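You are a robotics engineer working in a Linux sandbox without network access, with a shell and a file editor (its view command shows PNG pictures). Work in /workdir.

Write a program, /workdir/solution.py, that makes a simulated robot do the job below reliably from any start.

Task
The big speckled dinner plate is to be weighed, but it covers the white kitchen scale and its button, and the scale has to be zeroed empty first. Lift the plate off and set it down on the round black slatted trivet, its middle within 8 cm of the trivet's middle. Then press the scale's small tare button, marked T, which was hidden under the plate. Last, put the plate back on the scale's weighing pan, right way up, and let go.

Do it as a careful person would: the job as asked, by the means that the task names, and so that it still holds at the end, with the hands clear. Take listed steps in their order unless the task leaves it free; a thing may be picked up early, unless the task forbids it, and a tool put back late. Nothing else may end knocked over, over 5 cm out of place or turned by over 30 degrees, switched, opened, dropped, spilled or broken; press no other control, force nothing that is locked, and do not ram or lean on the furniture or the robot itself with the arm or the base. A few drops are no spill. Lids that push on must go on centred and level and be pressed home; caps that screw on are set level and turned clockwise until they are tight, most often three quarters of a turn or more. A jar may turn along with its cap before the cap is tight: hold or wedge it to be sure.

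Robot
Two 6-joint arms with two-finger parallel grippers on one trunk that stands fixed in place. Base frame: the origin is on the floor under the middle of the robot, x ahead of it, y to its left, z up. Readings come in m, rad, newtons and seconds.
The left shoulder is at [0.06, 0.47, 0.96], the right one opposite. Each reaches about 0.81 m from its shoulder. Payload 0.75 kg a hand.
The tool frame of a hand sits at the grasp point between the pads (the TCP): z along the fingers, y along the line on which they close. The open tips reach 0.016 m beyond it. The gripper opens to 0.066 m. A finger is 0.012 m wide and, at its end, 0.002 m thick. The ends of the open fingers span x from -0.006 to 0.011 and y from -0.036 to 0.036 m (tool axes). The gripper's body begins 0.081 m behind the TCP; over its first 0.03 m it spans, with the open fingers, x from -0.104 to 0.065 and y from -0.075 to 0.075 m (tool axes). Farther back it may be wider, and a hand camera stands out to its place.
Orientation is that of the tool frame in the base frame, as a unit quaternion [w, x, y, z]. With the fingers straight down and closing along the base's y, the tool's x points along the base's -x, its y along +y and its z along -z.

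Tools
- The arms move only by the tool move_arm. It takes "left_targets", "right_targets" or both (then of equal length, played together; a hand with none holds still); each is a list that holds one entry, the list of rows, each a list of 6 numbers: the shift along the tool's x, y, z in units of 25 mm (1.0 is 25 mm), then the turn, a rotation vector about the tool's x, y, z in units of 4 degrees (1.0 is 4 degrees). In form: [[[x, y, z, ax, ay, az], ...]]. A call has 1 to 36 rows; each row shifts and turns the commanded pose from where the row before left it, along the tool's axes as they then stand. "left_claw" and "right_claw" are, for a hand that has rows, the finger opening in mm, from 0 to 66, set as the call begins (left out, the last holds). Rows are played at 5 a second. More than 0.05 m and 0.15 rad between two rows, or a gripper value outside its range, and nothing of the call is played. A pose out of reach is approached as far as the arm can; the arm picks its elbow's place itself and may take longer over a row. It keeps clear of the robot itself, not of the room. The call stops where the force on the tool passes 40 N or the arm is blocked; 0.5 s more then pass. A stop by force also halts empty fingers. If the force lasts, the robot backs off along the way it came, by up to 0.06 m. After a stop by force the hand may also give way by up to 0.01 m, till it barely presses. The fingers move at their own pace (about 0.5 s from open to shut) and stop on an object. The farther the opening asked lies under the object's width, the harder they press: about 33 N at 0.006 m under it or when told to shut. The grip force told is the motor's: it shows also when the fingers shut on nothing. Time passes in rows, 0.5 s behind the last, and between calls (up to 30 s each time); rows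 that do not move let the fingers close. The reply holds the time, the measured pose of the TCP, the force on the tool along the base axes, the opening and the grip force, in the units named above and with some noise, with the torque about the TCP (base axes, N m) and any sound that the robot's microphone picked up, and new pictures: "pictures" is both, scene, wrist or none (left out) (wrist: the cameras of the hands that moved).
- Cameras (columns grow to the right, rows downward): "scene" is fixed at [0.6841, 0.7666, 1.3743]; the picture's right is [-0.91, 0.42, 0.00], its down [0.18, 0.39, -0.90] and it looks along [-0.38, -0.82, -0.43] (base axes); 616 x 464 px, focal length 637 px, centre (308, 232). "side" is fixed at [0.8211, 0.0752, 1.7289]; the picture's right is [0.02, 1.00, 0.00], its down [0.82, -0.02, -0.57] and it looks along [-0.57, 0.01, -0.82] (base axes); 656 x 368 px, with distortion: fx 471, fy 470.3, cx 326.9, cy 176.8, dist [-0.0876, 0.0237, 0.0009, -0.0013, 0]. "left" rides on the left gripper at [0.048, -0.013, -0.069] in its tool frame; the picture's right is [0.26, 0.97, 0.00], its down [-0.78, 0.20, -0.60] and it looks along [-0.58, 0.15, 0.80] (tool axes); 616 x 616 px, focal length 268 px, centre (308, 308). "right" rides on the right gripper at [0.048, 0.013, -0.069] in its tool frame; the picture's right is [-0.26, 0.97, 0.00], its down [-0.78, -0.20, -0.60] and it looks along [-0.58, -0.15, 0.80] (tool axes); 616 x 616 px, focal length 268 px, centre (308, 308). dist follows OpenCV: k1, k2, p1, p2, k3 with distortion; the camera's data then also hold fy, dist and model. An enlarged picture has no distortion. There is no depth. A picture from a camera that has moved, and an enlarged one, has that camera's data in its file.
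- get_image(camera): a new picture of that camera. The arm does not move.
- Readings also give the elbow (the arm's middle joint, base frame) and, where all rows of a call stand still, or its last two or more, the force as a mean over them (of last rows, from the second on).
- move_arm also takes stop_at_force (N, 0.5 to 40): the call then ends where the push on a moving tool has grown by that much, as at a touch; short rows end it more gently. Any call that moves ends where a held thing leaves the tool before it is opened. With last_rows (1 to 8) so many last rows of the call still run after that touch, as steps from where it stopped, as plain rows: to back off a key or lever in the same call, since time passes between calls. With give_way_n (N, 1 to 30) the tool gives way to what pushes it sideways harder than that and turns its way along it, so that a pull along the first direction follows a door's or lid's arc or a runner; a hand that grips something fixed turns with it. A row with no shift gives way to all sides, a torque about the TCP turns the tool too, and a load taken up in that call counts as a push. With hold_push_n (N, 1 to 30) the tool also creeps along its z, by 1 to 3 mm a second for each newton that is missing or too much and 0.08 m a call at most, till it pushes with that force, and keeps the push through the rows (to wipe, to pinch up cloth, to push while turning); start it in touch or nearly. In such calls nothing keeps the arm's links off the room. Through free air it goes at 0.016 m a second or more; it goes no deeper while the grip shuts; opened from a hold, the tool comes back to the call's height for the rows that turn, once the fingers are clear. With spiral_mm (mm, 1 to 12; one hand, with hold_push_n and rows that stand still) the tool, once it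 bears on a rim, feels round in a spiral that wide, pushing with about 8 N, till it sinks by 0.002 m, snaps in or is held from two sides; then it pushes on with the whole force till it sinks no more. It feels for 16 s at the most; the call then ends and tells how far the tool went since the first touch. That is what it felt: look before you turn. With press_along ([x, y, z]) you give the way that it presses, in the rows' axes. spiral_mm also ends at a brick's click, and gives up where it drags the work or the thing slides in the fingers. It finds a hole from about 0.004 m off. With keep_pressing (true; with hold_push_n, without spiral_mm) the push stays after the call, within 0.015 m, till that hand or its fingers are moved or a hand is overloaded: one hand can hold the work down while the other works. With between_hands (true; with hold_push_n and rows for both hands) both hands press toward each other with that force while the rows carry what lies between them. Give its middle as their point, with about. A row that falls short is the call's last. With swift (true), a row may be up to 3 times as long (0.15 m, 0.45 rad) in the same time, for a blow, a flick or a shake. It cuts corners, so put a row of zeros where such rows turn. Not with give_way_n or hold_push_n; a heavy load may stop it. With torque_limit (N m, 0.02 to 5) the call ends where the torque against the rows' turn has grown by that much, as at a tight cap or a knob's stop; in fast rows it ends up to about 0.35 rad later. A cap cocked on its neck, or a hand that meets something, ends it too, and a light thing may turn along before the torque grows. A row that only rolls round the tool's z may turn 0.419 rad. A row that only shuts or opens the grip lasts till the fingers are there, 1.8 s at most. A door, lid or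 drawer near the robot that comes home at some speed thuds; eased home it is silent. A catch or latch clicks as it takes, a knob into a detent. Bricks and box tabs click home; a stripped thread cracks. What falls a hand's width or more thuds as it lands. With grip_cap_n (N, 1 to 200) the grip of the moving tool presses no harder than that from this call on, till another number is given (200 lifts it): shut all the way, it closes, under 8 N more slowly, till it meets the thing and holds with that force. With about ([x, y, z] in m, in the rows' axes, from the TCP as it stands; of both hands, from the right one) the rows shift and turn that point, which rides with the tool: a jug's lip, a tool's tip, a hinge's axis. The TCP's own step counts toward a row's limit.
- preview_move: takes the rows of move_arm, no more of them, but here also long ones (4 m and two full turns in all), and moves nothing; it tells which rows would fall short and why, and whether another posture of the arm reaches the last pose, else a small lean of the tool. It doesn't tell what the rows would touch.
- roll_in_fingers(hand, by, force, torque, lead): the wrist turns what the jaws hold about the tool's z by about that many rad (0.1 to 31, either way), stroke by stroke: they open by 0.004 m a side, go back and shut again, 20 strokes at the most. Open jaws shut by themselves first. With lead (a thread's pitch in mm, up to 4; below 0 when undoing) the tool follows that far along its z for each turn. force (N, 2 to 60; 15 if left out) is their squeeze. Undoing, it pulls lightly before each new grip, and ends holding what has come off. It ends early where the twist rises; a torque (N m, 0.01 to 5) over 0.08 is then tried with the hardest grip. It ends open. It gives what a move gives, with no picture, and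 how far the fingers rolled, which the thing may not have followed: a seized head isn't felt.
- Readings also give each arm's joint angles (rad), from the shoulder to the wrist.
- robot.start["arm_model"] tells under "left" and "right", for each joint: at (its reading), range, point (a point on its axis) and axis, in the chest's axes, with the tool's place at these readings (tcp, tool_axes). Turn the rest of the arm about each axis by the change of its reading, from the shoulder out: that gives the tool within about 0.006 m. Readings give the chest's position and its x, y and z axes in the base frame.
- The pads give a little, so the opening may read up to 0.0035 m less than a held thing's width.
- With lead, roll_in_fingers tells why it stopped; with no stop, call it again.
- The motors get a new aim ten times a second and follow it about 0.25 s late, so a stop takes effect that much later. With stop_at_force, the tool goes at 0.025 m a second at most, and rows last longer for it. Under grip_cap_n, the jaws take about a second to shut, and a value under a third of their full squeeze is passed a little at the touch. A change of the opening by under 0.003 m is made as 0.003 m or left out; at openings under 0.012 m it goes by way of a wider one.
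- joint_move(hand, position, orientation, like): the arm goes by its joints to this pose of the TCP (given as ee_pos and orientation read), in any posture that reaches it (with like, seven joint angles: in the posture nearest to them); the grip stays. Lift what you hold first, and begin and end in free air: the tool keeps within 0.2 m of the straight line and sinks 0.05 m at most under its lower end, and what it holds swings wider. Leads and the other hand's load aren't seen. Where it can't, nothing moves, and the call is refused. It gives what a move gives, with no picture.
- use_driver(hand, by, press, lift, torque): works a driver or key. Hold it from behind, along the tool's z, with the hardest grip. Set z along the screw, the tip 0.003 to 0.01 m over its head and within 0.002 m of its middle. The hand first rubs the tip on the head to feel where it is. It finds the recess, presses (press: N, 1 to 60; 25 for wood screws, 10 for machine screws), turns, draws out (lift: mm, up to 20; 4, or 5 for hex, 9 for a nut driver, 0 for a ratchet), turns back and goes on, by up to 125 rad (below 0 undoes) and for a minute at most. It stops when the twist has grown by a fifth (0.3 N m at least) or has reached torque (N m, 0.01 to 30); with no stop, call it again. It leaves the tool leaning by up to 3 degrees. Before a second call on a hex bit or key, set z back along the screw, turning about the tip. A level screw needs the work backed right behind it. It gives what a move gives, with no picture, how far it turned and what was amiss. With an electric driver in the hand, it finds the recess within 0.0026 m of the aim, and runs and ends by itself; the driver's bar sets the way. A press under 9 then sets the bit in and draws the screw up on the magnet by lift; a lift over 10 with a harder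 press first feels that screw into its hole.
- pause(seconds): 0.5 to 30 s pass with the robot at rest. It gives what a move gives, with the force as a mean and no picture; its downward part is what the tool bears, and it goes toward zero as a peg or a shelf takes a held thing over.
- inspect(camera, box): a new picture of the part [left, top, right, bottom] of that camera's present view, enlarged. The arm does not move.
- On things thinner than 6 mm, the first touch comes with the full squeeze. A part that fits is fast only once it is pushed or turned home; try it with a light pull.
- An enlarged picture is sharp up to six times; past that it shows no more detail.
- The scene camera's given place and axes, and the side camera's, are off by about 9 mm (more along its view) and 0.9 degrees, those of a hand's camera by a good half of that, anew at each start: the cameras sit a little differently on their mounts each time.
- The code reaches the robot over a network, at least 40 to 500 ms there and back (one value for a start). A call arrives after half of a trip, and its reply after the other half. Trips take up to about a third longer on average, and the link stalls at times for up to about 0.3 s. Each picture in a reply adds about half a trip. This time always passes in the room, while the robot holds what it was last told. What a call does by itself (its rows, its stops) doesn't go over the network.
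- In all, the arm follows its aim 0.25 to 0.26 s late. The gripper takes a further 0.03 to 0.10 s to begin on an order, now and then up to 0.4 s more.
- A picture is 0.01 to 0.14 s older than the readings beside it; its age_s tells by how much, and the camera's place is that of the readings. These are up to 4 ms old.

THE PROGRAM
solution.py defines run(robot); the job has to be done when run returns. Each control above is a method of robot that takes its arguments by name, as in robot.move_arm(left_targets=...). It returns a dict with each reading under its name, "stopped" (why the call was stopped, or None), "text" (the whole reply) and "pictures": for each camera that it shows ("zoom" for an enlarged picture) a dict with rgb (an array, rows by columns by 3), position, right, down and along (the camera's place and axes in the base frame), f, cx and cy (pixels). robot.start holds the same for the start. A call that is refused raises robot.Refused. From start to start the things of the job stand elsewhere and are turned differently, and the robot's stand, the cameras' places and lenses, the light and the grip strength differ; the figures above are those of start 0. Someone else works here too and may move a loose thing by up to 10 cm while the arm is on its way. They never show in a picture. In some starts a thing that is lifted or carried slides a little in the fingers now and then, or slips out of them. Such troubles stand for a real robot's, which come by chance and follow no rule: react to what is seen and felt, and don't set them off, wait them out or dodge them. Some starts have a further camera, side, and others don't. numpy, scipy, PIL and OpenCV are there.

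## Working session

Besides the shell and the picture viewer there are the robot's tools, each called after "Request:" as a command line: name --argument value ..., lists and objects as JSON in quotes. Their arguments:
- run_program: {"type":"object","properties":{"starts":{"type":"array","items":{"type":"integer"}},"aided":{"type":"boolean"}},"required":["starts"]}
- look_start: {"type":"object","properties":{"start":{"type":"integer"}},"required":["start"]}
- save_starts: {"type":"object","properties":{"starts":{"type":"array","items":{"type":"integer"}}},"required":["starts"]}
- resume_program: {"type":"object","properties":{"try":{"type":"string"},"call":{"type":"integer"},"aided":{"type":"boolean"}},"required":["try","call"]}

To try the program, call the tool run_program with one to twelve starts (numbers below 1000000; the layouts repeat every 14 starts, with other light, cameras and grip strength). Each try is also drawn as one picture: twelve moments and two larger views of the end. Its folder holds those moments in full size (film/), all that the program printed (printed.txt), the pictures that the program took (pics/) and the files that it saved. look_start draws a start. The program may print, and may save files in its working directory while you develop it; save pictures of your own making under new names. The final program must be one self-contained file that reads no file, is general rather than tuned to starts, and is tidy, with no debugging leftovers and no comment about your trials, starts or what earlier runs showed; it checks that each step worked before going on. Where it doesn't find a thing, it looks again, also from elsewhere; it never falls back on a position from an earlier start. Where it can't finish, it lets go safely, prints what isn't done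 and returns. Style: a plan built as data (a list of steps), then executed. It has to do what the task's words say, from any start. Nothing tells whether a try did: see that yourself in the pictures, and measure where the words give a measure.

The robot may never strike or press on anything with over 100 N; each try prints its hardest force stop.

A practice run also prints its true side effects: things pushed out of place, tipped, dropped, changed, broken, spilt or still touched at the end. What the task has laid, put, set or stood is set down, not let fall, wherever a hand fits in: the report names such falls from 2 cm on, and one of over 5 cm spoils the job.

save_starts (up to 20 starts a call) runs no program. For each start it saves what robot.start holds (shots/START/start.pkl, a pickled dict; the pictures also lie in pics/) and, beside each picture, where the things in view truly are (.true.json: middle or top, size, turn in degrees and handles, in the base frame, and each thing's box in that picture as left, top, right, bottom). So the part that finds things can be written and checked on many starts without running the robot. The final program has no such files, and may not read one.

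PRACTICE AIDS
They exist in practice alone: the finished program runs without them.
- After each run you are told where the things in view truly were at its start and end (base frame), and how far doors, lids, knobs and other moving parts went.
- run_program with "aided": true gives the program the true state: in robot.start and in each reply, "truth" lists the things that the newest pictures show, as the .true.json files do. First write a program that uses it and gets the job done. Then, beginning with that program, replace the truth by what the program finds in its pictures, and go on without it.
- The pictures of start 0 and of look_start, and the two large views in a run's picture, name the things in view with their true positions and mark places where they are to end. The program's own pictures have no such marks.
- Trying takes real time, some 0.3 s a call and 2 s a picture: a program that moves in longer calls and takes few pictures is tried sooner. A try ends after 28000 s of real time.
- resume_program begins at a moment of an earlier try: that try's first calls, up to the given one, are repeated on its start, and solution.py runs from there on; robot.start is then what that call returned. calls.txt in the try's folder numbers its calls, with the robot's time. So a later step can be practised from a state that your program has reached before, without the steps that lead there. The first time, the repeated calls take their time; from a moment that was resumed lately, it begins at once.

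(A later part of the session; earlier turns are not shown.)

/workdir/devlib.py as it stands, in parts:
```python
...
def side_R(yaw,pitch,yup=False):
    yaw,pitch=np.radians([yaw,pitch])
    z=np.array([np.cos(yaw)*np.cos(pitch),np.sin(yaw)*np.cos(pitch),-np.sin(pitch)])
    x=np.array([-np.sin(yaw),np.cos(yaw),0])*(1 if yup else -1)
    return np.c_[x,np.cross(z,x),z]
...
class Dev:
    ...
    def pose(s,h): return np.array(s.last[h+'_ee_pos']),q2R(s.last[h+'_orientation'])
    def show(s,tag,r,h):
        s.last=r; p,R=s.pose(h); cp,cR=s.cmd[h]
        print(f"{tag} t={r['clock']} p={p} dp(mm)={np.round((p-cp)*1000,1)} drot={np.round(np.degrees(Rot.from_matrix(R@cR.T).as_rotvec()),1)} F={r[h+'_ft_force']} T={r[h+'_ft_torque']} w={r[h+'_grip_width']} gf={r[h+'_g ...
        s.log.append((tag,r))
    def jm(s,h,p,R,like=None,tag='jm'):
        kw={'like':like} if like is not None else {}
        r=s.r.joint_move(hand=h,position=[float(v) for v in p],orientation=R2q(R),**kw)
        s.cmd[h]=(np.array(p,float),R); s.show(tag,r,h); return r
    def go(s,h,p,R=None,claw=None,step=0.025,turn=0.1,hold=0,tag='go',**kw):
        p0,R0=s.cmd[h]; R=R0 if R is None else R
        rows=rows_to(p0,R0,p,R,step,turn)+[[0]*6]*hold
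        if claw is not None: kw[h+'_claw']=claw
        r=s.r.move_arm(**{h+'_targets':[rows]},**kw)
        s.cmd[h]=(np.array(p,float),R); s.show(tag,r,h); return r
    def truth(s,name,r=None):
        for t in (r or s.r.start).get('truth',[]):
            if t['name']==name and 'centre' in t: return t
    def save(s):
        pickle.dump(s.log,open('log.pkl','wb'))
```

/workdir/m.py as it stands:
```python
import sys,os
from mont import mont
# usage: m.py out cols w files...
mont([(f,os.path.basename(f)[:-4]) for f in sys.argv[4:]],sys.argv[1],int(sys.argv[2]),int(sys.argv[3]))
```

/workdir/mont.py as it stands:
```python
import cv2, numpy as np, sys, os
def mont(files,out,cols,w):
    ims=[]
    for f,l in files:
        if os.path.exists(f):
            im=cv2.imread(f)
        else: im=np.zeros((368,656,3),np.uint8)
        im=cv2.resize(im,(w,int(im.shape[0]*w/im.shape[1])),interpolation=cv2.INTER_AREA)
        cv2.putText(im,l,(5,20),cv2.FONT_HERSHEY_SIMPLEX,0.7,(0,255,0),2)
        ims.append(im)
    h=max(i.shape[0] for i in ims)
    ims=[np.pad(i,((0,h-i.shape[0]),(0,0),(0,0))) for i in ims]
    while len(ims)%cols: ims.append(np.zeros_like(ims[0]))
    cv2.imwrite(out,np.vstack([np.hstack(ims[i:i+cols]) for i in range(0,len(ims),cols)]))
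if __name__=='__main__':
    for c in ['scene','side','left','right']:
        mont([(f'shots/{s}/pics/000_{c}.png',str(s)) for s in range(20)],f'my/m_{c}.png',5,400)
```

View /workdir/my/a.png

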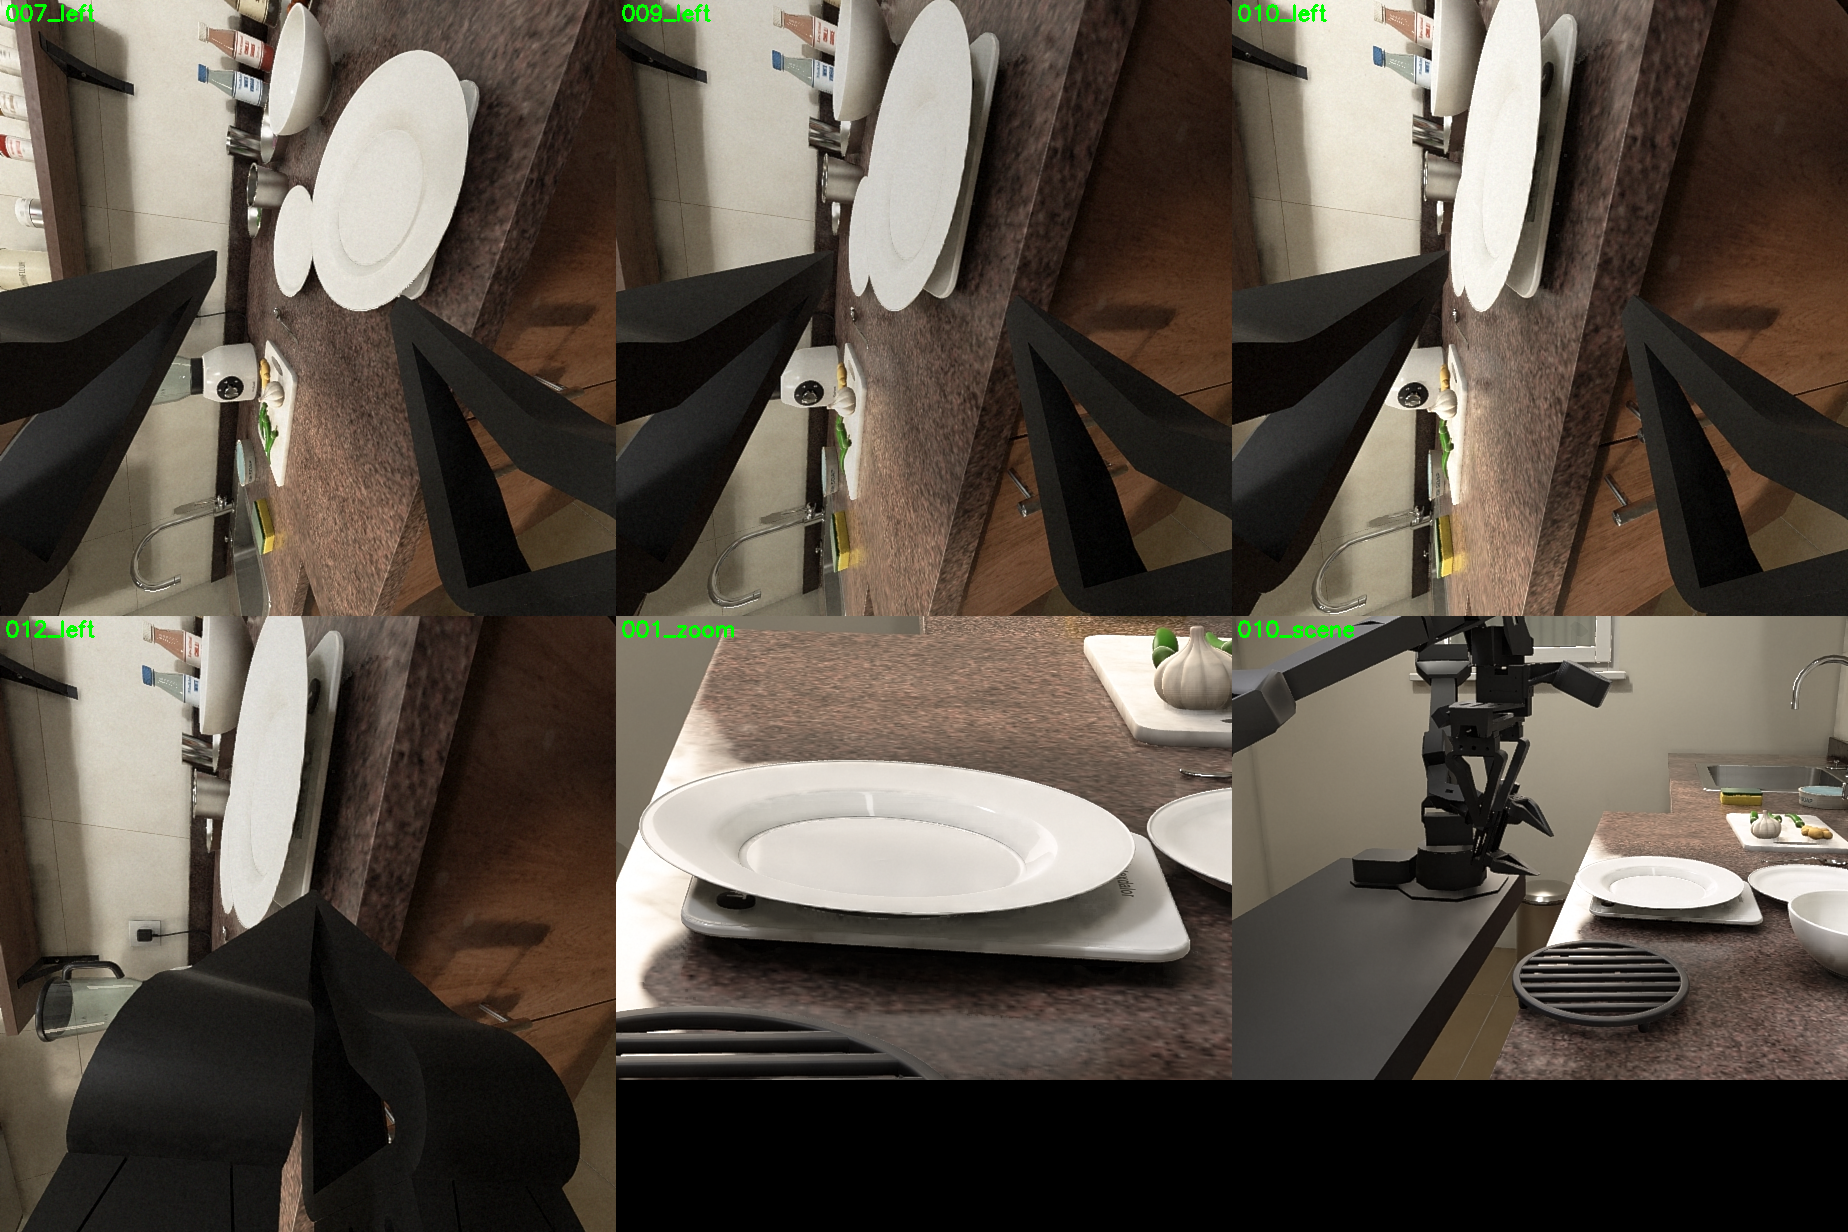

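```bash
cd /workdir; cat > vis0.py <<'E'
import numpy as np, cv2
from scipy.spatial.transform import Rotation as Rot
from scipy.optimize import least_squares
from scipy.ndimage import map_coordinates
class Cam:
    def __init__(s,pic):
        s.rgb=pic['rgb']; s.p=np.array(pic['position'],float)
        s.R=Rot.from_matrix(np.c_[pic['right'],pic['down'],pic['along']]).as_matrix()
        s.f=pic['f']; s.c=np.array([pic['cx'],pic['cy']])-0.5
        s.gray=cv2.GaussianBlur(cv2.cvtColor(s.rgb,cv2.COLOR_RGB2GRAY).astype(np.float32),(0,0),0.8)
    def proj(s,P):
        q=(P-s.p)@s.R
        return q[...,:2]/np.maximum(q[...,2:],1e-3)*s.f+s.c
    def ray(s,uv):
        uv=np.atleast_2d(uv); return np.c_[(uv-s.c)/s.f,np.ones(len(uv))]@s.R.T
    def onz(s,uv,z):
        d=s.ray(uv); return s.p+d*((z-s.p[2])/d[:,2])[:,None]
ANG=np.linspace(0,2*np.pi,120,endpoint=False)
def circle(x,r,ang=ANG):
    R=Rot.from_rotvec([x[3],x[4],0]).as_matrix()
    return x[:3]+r*np.c_[np.cos(ang),np.sin(ang),0*ang]@R.T
def refine(cam,x,r,spans=(25,12,6,3,3)):
    x=np.array(x,float); x0=x.copy()
    for span in spans:
        uv=cam.proj(circle(x,r)); t=np.roll(uv,-1,0)-np.roll(uv,1,0); n=np.c_[t[:,1],-t[:,0]]; n/=np.linalg.norm(n,axis=1)[:,None]
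        if np.sum(n*(uv-uv.mean(0)))<0: n=-n
        k=np.arange(-span-2,span+2.01,0.5); S=uv[:,None]+n[:,None]*k[None,:,None]
        g=map_coordinates(cam.gray,[S[...,1],S[...,0]],order=1,cval=np.nan)
        e=np.nan_to_num(g[:,:-4]-g[:,4:])*(g[:,:-4]>110); j=e.argmax(1); st=e.max(1); ok=st>15
        tgt=uv+n*k[j+2][:,None]
        f=lambda y:np.r_[np.sum((cam.proj(circle(y,r))-tgt)*n,1)[ok],(y-x0)/[.1,.1,.05,.3,.3]]
        x=least_squares(f,x,loss='cauchy',f_scale=max(0.7,span/6),x_scale=[.01,.01,.01,.1,.1]).x
    res=np.sum((cam.proj(circle(x,r))-tgt)*n,1)
    return x,ok&(abs(res)<1.5),res
def loadpic(f):
    import json
    p=json.load(open(f[:-4]+'.json')); p['rgb']=cv2.imread(f)[...,::-1].copy(); return p
E
cat > t1.py <<'E'
from vis0 import *
np.set_printoptions(precision=4,suppress=True,linewidth=200)
ims=[]
for n in ['000_left','007_left','009_left','010_left','001_zoom','000_side']:
    cam=Cam(loadpic(f'runs/002_start1/pics/{n}.png'))
    x,ok,res=refine(cam,[0.449,0.205,0.948,0,0],0.114)
    print(n,x[:3],np.degrees(x[3:]),ok.mean(),np.std(res[ok]))
    im=cam.rgb[...,::-1].copy()
    for p,o in zip(cam.proj(circle(x,0.114)),ok): cv2.circle(im,tuple(np.round(p).astype(int)),1,(0,255,0) if o else (0,0,255),-1)
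    ims.append(cv2.copyMakeBorder(im,0,616-im.shape[0],0,656-im.shape[1],0))
cv2.imwrite('my/a.png',np.vstack([np.hstack(ims[:3]),np.hstack(ims[3:])]))
E
python3 t1.py
```

```text
000_left [0.4467 0.1986 0.9548] [-0.3512  0.5599] 0.7333333333333333 0.3161175770023454
007_left [0.4447 0.2162 0.9463] [1.6337 0.2427] 0.8916666666666667 0.3247696966319147
009_left [0.4469 0.2163 0.9475] [ 1.54   -0.0631] 0.775 0.18595587779469325
010_left [0.4478 0.2164 0.9482] [ 1.5079 -0.2795] 0.6833333333333333 0.35183288632814
001_zoom [0.4504 0.1271 0.9664] [-4.1491 -0.5698] 0.18333333333333332 0.7548660079940335
000_side [0.469  0.2272 1.0144] [9.0004 9.1876] 0.6416666666666667 0.5131069826868767
```

View /workdir/my/a.png

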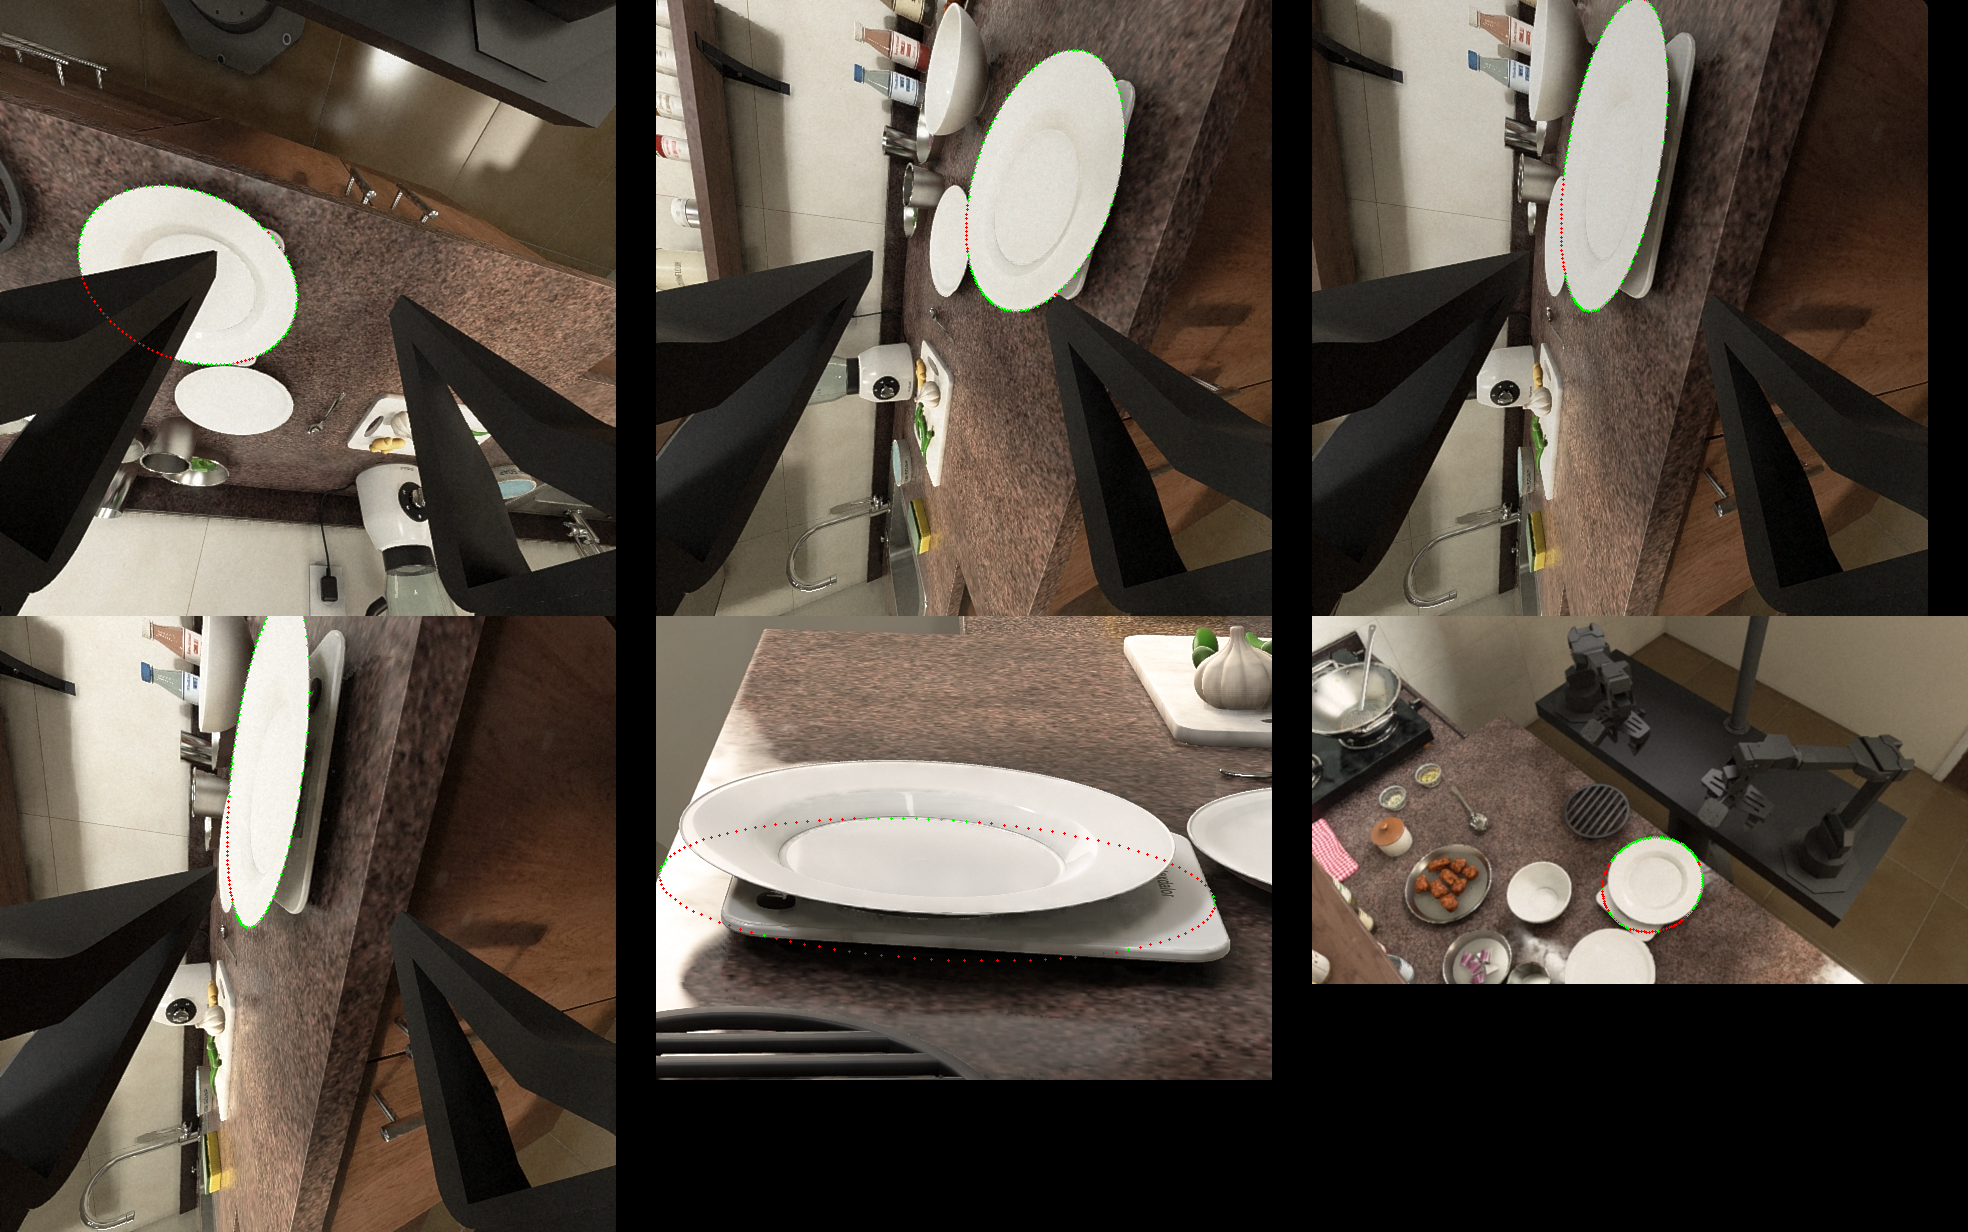

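```bash
cd /workdir; cat > exp.py <<'E'
def cam_offset(pic,p,R,px):
    cam=Cam(pic)
    pts=np.array([[.006,-.033,.016],[-.006,-.033,.016],[.006,.033,.016],[-.006,.033,.016]])
    f=lambda d:(cam.proj(p+(pts-d)@R.T)-px).ravel()
    r=least_squares(f,np.zeros(3),x_scale=0.001); print('cam offset',r.x,r.fun); return r.x
def run(robot):
    D=Dev(robot)
    c=np.array(D.truth('dinner plate')['centre'])
    d=cam_offset(robot.start['pictures']['left'],*D.pose('left'),np.array([[216,251],[215,283],[402,295],[391,313]]))
    D.go('left',[c[0]-0.02,c[1],1.0],np.diag([-1.,1,-1]),hold=2,pictures='wrist')
    for w in (66,44,22,0):
        D.go('left',D.cmd['left'][0],claw=w,hold=3,pictures='wrist')
        robot.inspect(camera='left',box=[170,170,450,450])
    D.go('left',[c[0]-0.12,c[1]+0.05,1.12],claw=66)
    yaw=-20; pitch=22
    R=side_R(yaw,pitch)
    u=np.array([np.cos(np.radians(yaw)),np.sin(np.radians(yaw)),0])
    p=c-0.19*u; p[2]=1.06
    D.jm('left',p,R,like=[1.0,0,0,2.4,1,-0.8,1.0])
    r=D.go('left',p,hold=2,pictures='wrist')
    x,ok,_=refine(Cam(r['pictures']['left']),[c[0],c[1],0.948,0,0],0.114); print(x,ok.mean())
    def target(x,back):
        return x[:3]+R@d-0.114*u+R[:,2]*(0.006-back)+[0,0,-0.002]
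    r=D.go('left',target(x,0.045),claw=30,hold=2,pictures='wrist')
    x,ok,_=refine(Cam(r['pictures']['left']),x,0.114,(12,6,3,3)); print(x,ok.mean())
    off=D.cmd['left'][0]-D.pose('left')[0]
    r=D.go('left',target(x,0.0)+off,step=0.008,hold=2,pictures='wrist')
    box=[290,200,440,313]
    robot.inspect(camera='scene',box=box)
    r=D.go('left',D.cmd['left'][0],claw=0,hold=5,pictures='wrist')
    robot.inspect(camera='scene',box=box)
    r=D.go('left',D.cmd['left'][0]+[0,0,0.025],step=0.006,hold=2,pictures='wrist')
    robot.inspect(camera='scene',box=[290,150,530,330]); print(r['truth'][:1])
    r=D.go('left',D.cmd['left'][0]+[0,0,0.03],step=0.006,hold=2,pictures='wrist')
    robot.inspect(camera='scene',box=[290,150,530,330]); print(r['truth'][:1])
    r=robot.pause(seconds=3); D.show('pause',r,'left'); print(r['text'])
    D.save()
E
cat devlib.py vis0.py exp.py > solution.py
```

```text
(no output)
```

Request:
run_program --starts '[1]' --aided true

```text
start 1: the program ran to its end; ended at 39 s after 22 calls; force stops 0; side effects: dinner plate is still touched; picture: runs/003_start1/film.png
truly, at the start (base frame, m): dinner plate middle [0.449, 0.205, 0.939], turned -90.0 degrees; trivet top [0.394, -0.056, 0.928], turned 11.0 degrees; kitchen scale tare button middle [0.385, 0.15, 0.929], slid to -0.0 (shut 0.0, open 0.002); kitchen scale pan top [0.489, 0.205, 0.928], turned -90.0 degrees; trivet middle [0.394, -0.056, 0.919], turned 11.0 degrees; kitchen scale middle [0.471, 0.205, 0.919], turned -90.0 degrees; sauce bowl middle [0.665, 0.035, 0.944], turned -90.0 degrees; serving plate middle [0.68, 0.275, 0.92], turned -90.0 degrees
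truly, at the end (base frame, m): dinner plate middle [0.445, 0.211, 0.952], turned -88.0 degrees; trivet top [0.394, -0.056, 0.928], turned 11.0 degrees; kitchen scale tare button middle [0.385, 0.15, 0.929], slid to -0.0 (shut 0.0, open 0.002); kitchen scale pan top [0.489, 0.205, 0.928], turned -90.0 degrees; kitchen scale middle [0.471, 0.205, 0.919], turned -90.0 degrees; trivet middle [0.394, -0.056, 0.919], turned 11.0 degrees; serving plate middle [0.68, 0.275, 0.92], turned -90.0 degrees; sauce bowl middle [0.665, 0.035, 0.944], turned -90.0 degrees; teaspoon middle [0.69, 0.445, 0.917], turned -10.0 degrees
truly, parts that move: kitchen scale tare button slides from 0 (shut) to 2 (open) mm: -0 at the start, -0 to -0 on the way, -0 at the end; right pan cupboard door turns from 0 (shut) to 108 (open) degrees: 0 at the start, 0 to 0 on the way, 0 at the end
.29] w=0.066 gf=0.1 q=[1.309, -0.67, 0.0, 2.578, 1.813, -0.892, 0.119] stop=None
[0.4449 0.2157 0.9464 0.0261 0.0046] 0.8833333333333333
go t=23.5 p=[0.3074 0.2632 0.9579] dp(mm)=[-0.9 -0.5 -0. ] drot=[-0.1  0.2 -0.3] F=[0.9, -0.9, 7.9] T=[-0.01, 0.38, -0.15] w=0.03 gf=0.0 q=[1.093, -0.298, 0.0, 2.745, 1.14, -0.754, 0.895] stop=None
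[ 0.4483  0.2161  0.9491  0.025  -0.0058] 0.4666666666666667
go t=26.2 p=[0.3484 0.2535 0.9394] dp(mm)=[-3.5  3.2 -4.3] drot=[ 0.7  0.3 -0.1] F=[-7.5, 6.2, 1.5] T=[-0.04, -0.28, 0.25] w=0.03 gf=0.0 q=[0.929, -0.115, 0.0, 2.665, 0.869, -0.724, 1.082] stop=None
go t=29.0 p=[0.3527 0.2503 0.9497] dp(mm)=[0.8 0.  6. ] drot=[-0.4 -1.1 -0.2] F=[-2.8, 3.1, 7.6] T=[-0.07, -0.81, 0.15] w=0.003 gf=33.1 q=[0.925, -0.129, 0.0, 2.649, 0.866, -0.728, 1.075] stop=None
go t=31.9 p=[0.3499 0.2527 0.9587] dp(mm)=[ -2.    2.4 -10. ] drot=[1.2 1.2 0. ] F=[0.3, -1.3, -8.9] T=[-0.14, -0.63, 0.09] w=0.0026 gf=33.3 q=[0.925, -0.197, 0.0, 2.63, 1.002, -0.641, 0.913] stop=None
[{'name': 'dinner plate', 'centre': [0.448, 0.21, 0.942], 'size': [0.23, 0.226, 0.021], 'yaw': -88.0, 'tilt': 3, 'foot_top_z': [0.924, 0.96]}]
go t=35.0 p=[0.3494 0.253  0.9837] dp(mm)=[ -2.5   2.7 -15. ] drot=[1.6 1.8 0.1] F=[1.6, -3.2, -12.0] T=[0.02, -0.23, 0.19] w=0.0017 gf=33.4 q=[0.925, -0.29, 0.0, 2.587, 1.199, -0.571, 0.682] stop=None
[{'name': 'dinner plate', 'centre': [0.445, 0.212, 0.952], 'size': [0.23, 0.226, 0.021], 'yaw': -88.0, 'tilt': 12, 'foot_top_z': [0.91, 0.994]}]
pause t=39.3 p=[0.35   0.2524 0.9853] dp(mm)=[ -1.9   2.1 -13.4] drot=[1.3 1.7 0.3] F=[1.1, -3.8, -9.4] T=[0.05, -0.11, 0.18] w=0.0017 gf=33.6 q=[0.925, -0.291, 0.0, 2.583, 1.201, -0.571, 0.682] stop=None
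clock: 39.3
left_ee_pos: [0.35, 0.2524, 0.9853]
left_orientation: [0.317, -0.48, 0.688, -0.442]
left_ft_force: [1.1, -3.8, -9.4]
left_mean force: [1.07, -3.03, -9.96]
left_ft_torque: [0.05, -0.11, 0.18]
left_grip_width: 0.0017
left_grip_force: 33.6
left_joint angles: [0.925, -0.291, 0.0, 2.583, 1.201, -0.571, 0.682]
left_elbow: [0.0422, 0.493, 1.2638]
right_ee_pos: [0.2858, -0.0484, 1.1001]
right_orientation: [-0.002, -0.001, 1.0, -0.006]
right_ft_force: [0.1, 0.8, -0.2]
right_mean force: [-0.18, -0.33, -0.08]
right_ft_torque: [0.03, 0.02, 0.01]
right_grip_width: 0.066
right_grip_force: 0.0
right_joint angles: [1.08, 0.524, 0.0, 0.672, -0.002, 1.96, 1.077]
right_elbow: [0.155, -0.2918, 1.1899]
chest position: [-0.0001, -0.0001, 0.9599]
chest axes: [[1.0, 0.0, 0.0], [0.0, 1.0, 0.0], [0.0, 0.0, 1.0]]
```

```bash
cd /workdir; P=runs/003_start1/pics; ls $P | grep png | tr '\n' ' '; head -12 runs/003_start1/printed.txt | cut -c1-150;  python3 m.py my/a.png 4 500 $P/006_left.png $P/007_zoom.png $P/011_zoom.png $P/013_zoom.png $P/015_left.png $P/016_left.png $P/018_left.png $P/022_left.png $P/017_zoom.png $P/019_zoom.png $P/021_zoom.png $P/023_zoom.png
```

```text
000_left.png 000_right.png 000_scene.png 000_side.png 001_left.png 002_left.png 004_zoom.png 005_left.png 006_zoom.png 007_left.png 008_zoom.png 010_left.png 011_zoom.png 015_left.png 016_left.png 017_left.png 019_zoom.png 020_left.png 021_zoom.png 022_left.png 024_zoom.png 025_left.png 026_zoom.png cam offset [ 0.0016 -0.001   0.0055] [ 1.1164 -1.0387  0.0183 -2.1708  0.927  -1.6105 -2.3482  5.3712]
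go t=3.6 p=[0.4259 0.2054 1.001 ] dp(mm)=[-3.1  0.4  1. ] drot=[0.3 0.3 0. ] F=[-13.5, 9.3, -3.4] T=[0.17, 0.29, 0.02] w=0.066 gf=0.1 q=[0.627, 0.332,
go t=5.5 p=[0.4263 0.2053 1.0013] dp(mm)=[-2.7  0.3  1.3] drot=[0.3 0.2 0. ] F=[-10.9, 8.2, -2.4] T=[0.17, 0.25, 0.04] w=0.066 gf=0.1 q=[0.627, 0.333,
go t=7.7 p=[0.4278 0.2047 1.0008] dp(mm)=[-1.2 -0.3  0.8] drot=[0. 0. 0.] F=[0.2, -0.5, 2.9] T=[0.22, 0.29, 0.04] w=0.0439 gf=0.0 q=[0.625, 0.333, 0.0
go t=10.3 p=[0.428  0.2047 1.0007] dp(mm)=[-1.  -0.3  0.7] drot=[0.1 0.  0. ] F=[-13.8, 8.1, -5.5] T=[-0.17, -0.3, 0.05] w=0.0221 gf=0.0 q=[0.625, 0.3
go t=12.7 p=[0.4281 0.2047 1.001 ] dp(mm)=[-0.9 -0.3  1. ] drot=[0.1 0.  0. ] F=[-9.6, 7.0, -3.0] T=[-0.21, -0.29, 0.0] w=0.0 gf=25.4 q=[0.625, 0.335,
go t=15.6 p=[0.3326 0.2528 1.1134] dp(mm)=[ 3.6 -2.2 -6.6] drot=[0.5 0.5 0. ] F=[8.3, -6.2, 1.9] T=[-0.24, -0.27, -0.04] w=0.066 gf=0.0 q=[0.674, -0.0
jm t=19.6 p=[0.2704 0.2677 1.0563] dp(mm)=[-0.1 -2.3 -3.7] drot=[ 0.4  0.5 -0.2] F=[6.2, -10.0, 1.5] T=[-0.08, 0.01, -0.34] w=0.066 gf=0.1 q=[1.307, -
go t=21.1 p=[0.2704 0.2686 1.0561] dp(mm)=[-0.1 -1.4 -3.9] drot=[ 0.6  0.4 -0.1] F=[6.0, -9.1, 1.4] T=[-0.08, -0.02, -0.29] w=0.066 gf=0.1 q=[1.309, -
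[0.4449 0.2157 0.9464 0.0261 0.0046] 0.8833333333333333
go t=23.5 p=[0.3074 0.2632 0.9579] dp(mm)=[-0.9 -0.5 -0. ] drot=[-0.1  0.2 -0.3] F=[0.9, -0.9, 7.9] T=[-0.01, 0.38, -0.15] w=0.03 gf=0.0 q=[1.093, -0.
[ 0.4483  0.2161  0.9491  0.025  -0.0058] 0.4666666666666667
```

View /workdir/my/a.png

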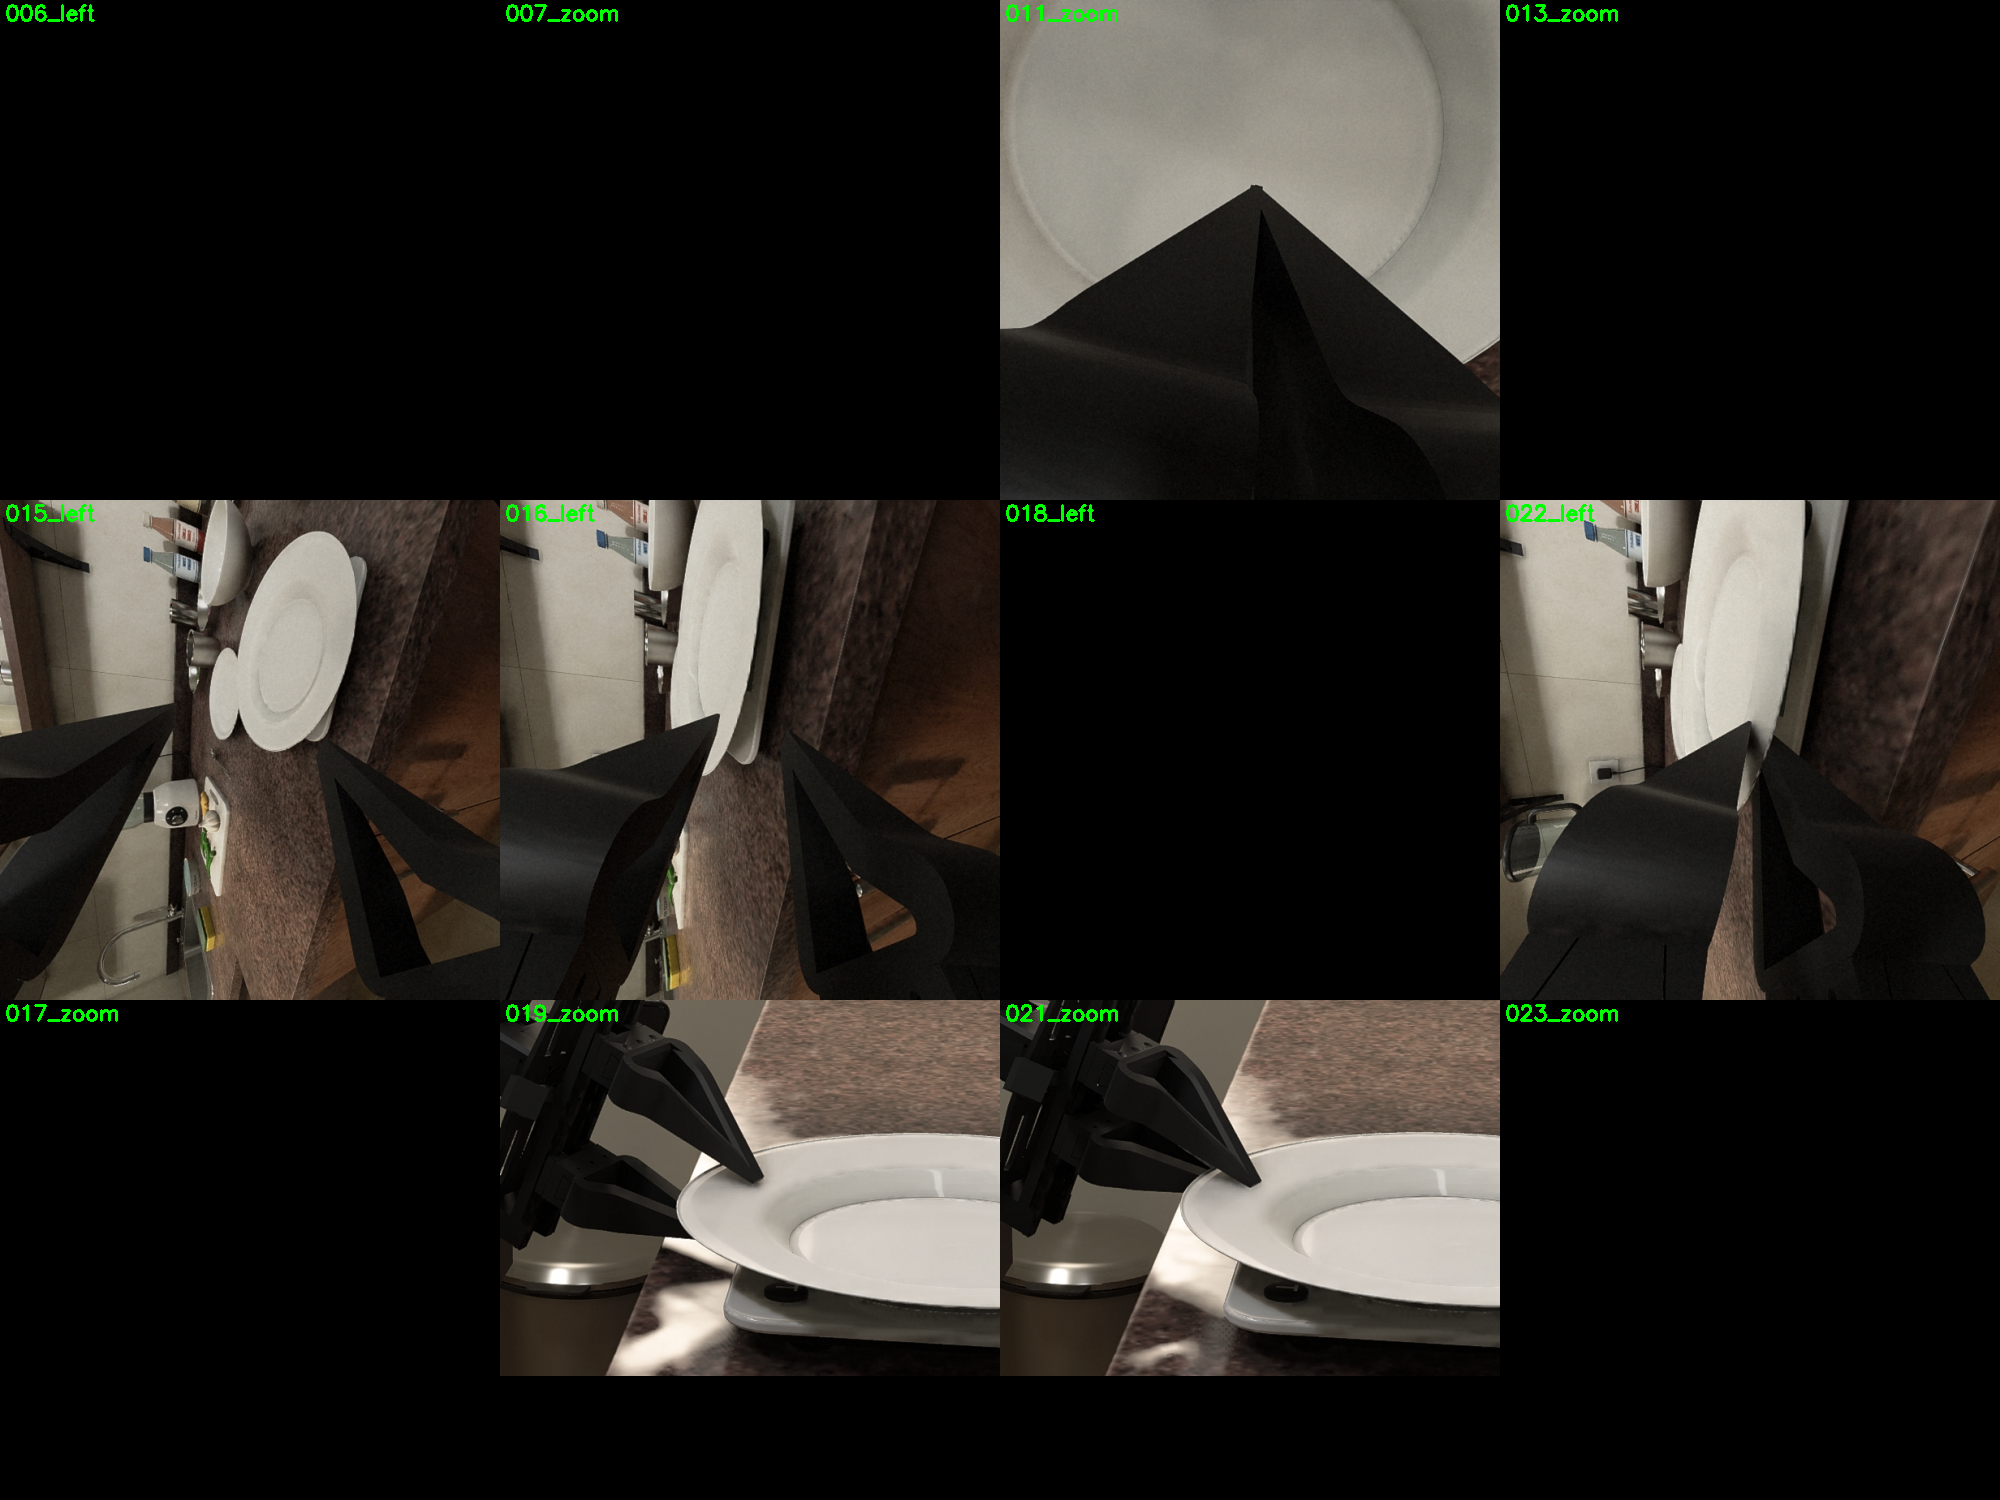

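```bash
cd /workdir; P=runs/003_start1/pics; python3 m.py my/a.png 3 560 $P/004_zoom.png $P/008_zoom.png $P/025_left.png $P/024_zoom.png $P/026_zoom.png
```

```text
(no output)
```

View /workdir/my/a.png

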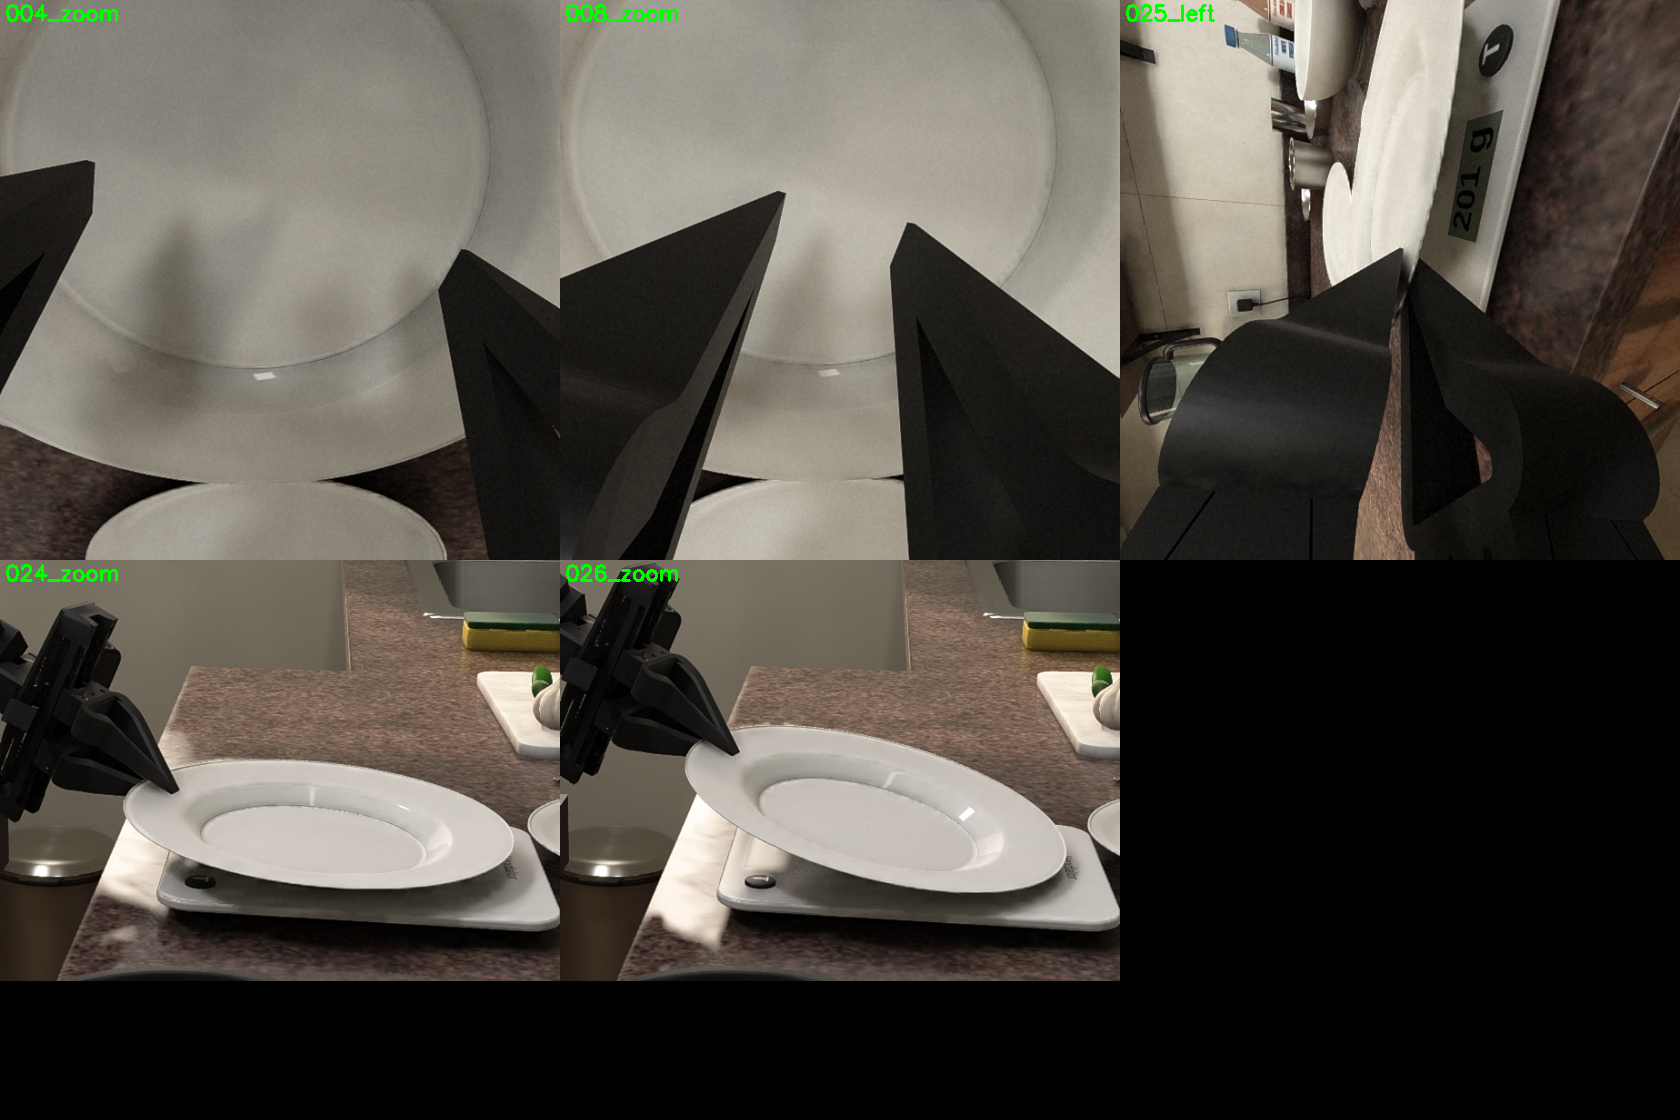

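```bash
cd /workdir; cat > exp.py <<'E'
def run(robot):
    D=Dev(robot)
    def tr(r):
        print('   ',[(t['centre'],t['tilt'],t['yaw']) for t in r['truth'] if t['name']=='dinner plate'])
    for k in range(3):
        r=D.go('left',D.cmd['left'][0]+[0,0,0.015],step=0.006,hold=2,pictures='wrist'); tr(r)
    robot.inspect(camera='scene',box=[270,110,530,330])
    p,R=D.cmd['left']
    for k in range(3):
        R=Rot.from_rotvec(np.radians(6)*R[:,0]).as_matrix()@R
        r=D.go('left',p,R,turn=0.03,hold=2,pictures='wrist'); tr(r)
    robot.inspect(camera='scene',box=[270,110,530,330])
    r=robot.pause(seconds=10); D.show('pause',r,'left')
    r=D.go('left',p+[-0.03,-0.1,0],R,step=0.015,hold=2,pictures='wrist'); tr(r)
    D.save()
E
cat devlib.py vis0.py exp.py > solution.py
```

```text
(no output)
```

Request:
resume_program --try "003_start1" --call 22 --aided true

```text
start 1: the program ran to its end; ended at 66 s after 10 calls; force stops 0; side effects: dinner plate is still touched; picture: runs/004_start1/film.png
truly, at the start (base frame, m): dinner plate middle [0.449, 0.205, 0.939], turned -90.0 degrees; trivet top [0.394, -0.056, 0.928], turned 11.0 degrees; kitchen scale tare button middle [0.385, 0.15, 0.929], slid to -0.0 (shut 0.0, open 0.002); kitchen scale pan top [0.489, 0.205, 0.928], turned -90.0 degrees; trivet middle [0.394, -0.056, 0.919], turned 11.0 degrees; kitchen scale middle [0.471, 0.205, 0.919], turned -90.0 degrees; sauce bowl middle [0.665, 0.035, 0.944], turned -90.0 degrees; serving plate middle [0.68, 0.275, 0.92], turned -90.0 degrees
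truly, at the end (base frame, m): dinner plate middle [0.418, 0.111, 1.025], turned -88.0 degrees; trivet top [0.394, -0.056, 0.928], turned 11.0 degrees; kitchen scale tare button middle [0.385, 0.15, 0.929], slid to -0.0 (shut 0.0, open 0.002); kitchen scale pan top [0.489, 0.205, 0.928], turned -90.0 degrees; kitchen scale middle [0.471, 0.205, 0.919], turned -90.0 degrees; trivet middle [0.394, -0.056, 0.919], turned 11.0 degrees; sauce bowl middle [0.665, 0.035, 0.944], turned -90.0 degrees; serving plate middle [0.68, 0.275, 0.92], turned -90.0 degrees
truly, parts that move: kitchen scale tare button slides from 0 (shut) to 2 (open) mm: -0 at the start, -0 to -0 on the way, -0 at the end; right pan cupboard door turns from 0 (shut) to 108 (open) degrees: 0 at the start, 0 to 0 on the way, 0 at the end
go t=41.2 p=[0.3491 0.2536 0.9957] dp(mm)=[-0.6  1.3 -4.6] drot=[0.4 0.2 0. ] F=[3.1, -3.2, -11.8] T=[0.17, 0.04, 0.19] w=0.0017 gf=33.2 q=[0.927, -0.33, 0.0, 2.566, 1.299, -0.553, 0.569] stop=None
    [([0.443, 0.214, 0.957], 17, -88.0)]
go t=43.1 p=[0.3486 0.2537 1.0092] dp(mm)=[-1.1  1.4 -6.1] drot=[0.5 0.4 0. ] F=[0.1, -2.1, -13.4] T=[0.23, 0.08, 0.27] w=0.0017 gf=32.9 q=[0.927, -0.368, 0.0, 2.538, 1.408, -0.539, 0.44] stop=None
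    [([0.442, 0.214, 0.969], 18, -89.0)]
go t=45.1 p=[0.3482 0.2537 1.0234] dp(mm)=[-1.5  1.4 -6.9] drot=[0.5 0.4 0. ] F=[0.1, -3.6, -12.1] T=[0.2, 0.12, 0.23] w=0.0017 gf=33.0 q=[0.929, -0.403, 0.0, 2.508, 1.518, -0.531, 0.311] stop=None
    [([0.442, 0.215, 0.983], 18, -89.0)]
go t=47.8 p=[0.3492 0.2516 1.0362] dp(mm)=[-0.5 -0.7  5.9] drot=[-1.2 -0.3 -0.2] F=[0.8, -0.4, 1.5] T=[0.1, 0.63, -0.15] w=0.0017 gf=32.7 q=[0.946, -0.405, 0.0, 2.55, 1.246, -0.599, 0.59] stop=None
    [([0.446, 0.209, 1.009], 11, -88.0)]
go t=50.0 p=[0.3492 0.2525 1.0369] dp(mm)=[-0.5  0.2  6.6] drot=[-1.2 -0.2 -0.2] F=[1.9, 1.0, 4.7] T=[0.18, 0.78, -0.27] w=0.002 gf=33.3 q=[0.958, -0.37, 0.0, 2.604, 1.023, -0.714, 0.82] stop=None
    [([0.448, 0.209, 1.02], 5, -88.0)]
go t=52.1 p=[0.3504 0.2521 1.037 ] dp(mm)=[ 0.7 -0.2  6.7] drot=[-0.9 -0.6 -0.2] F=[-0.2, 0.7, 5.5] T=[0.23, 0.84, -0.15] w=0.002 gf=33.4 q=[0.967, -0.307, 0.0, 2.644, 0.86, -0.866, 0.991] stop=None
    [([0.45, 0.208, 1.03], 1, -88.0)]
pause t=63.5 p=[0.3501 0.2529 1.0352] dp(mm)=[0.4 0.6 4.9] drot=[-0.7 -0.4 -0.2] F=[-0.9, 1.7, 2.4] T=[0.16, 0.6, -0.06] w=0.002 gf=32.5 q=[0.967, -0.304, 0.0, 2.649, 0.859, -0.867, 0.991] stop=None
go t=66.2 p=[0.3191 0.1557 1.0334] dp(mm)=[-0.6  3.4  3.1] drot=[-0.1 -0.3 -0.3] F=[-2.3, 11.1, -1.7] T=[0.25, 0.65, -0.34] w=0.002 gf=32.7 q=[1.286, -0.058, 0.0, 2.402, 1.171, -1.058, 0.834] stop=None
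    [([0.418, 0.111, 1.025], 1, -88.0)]
```

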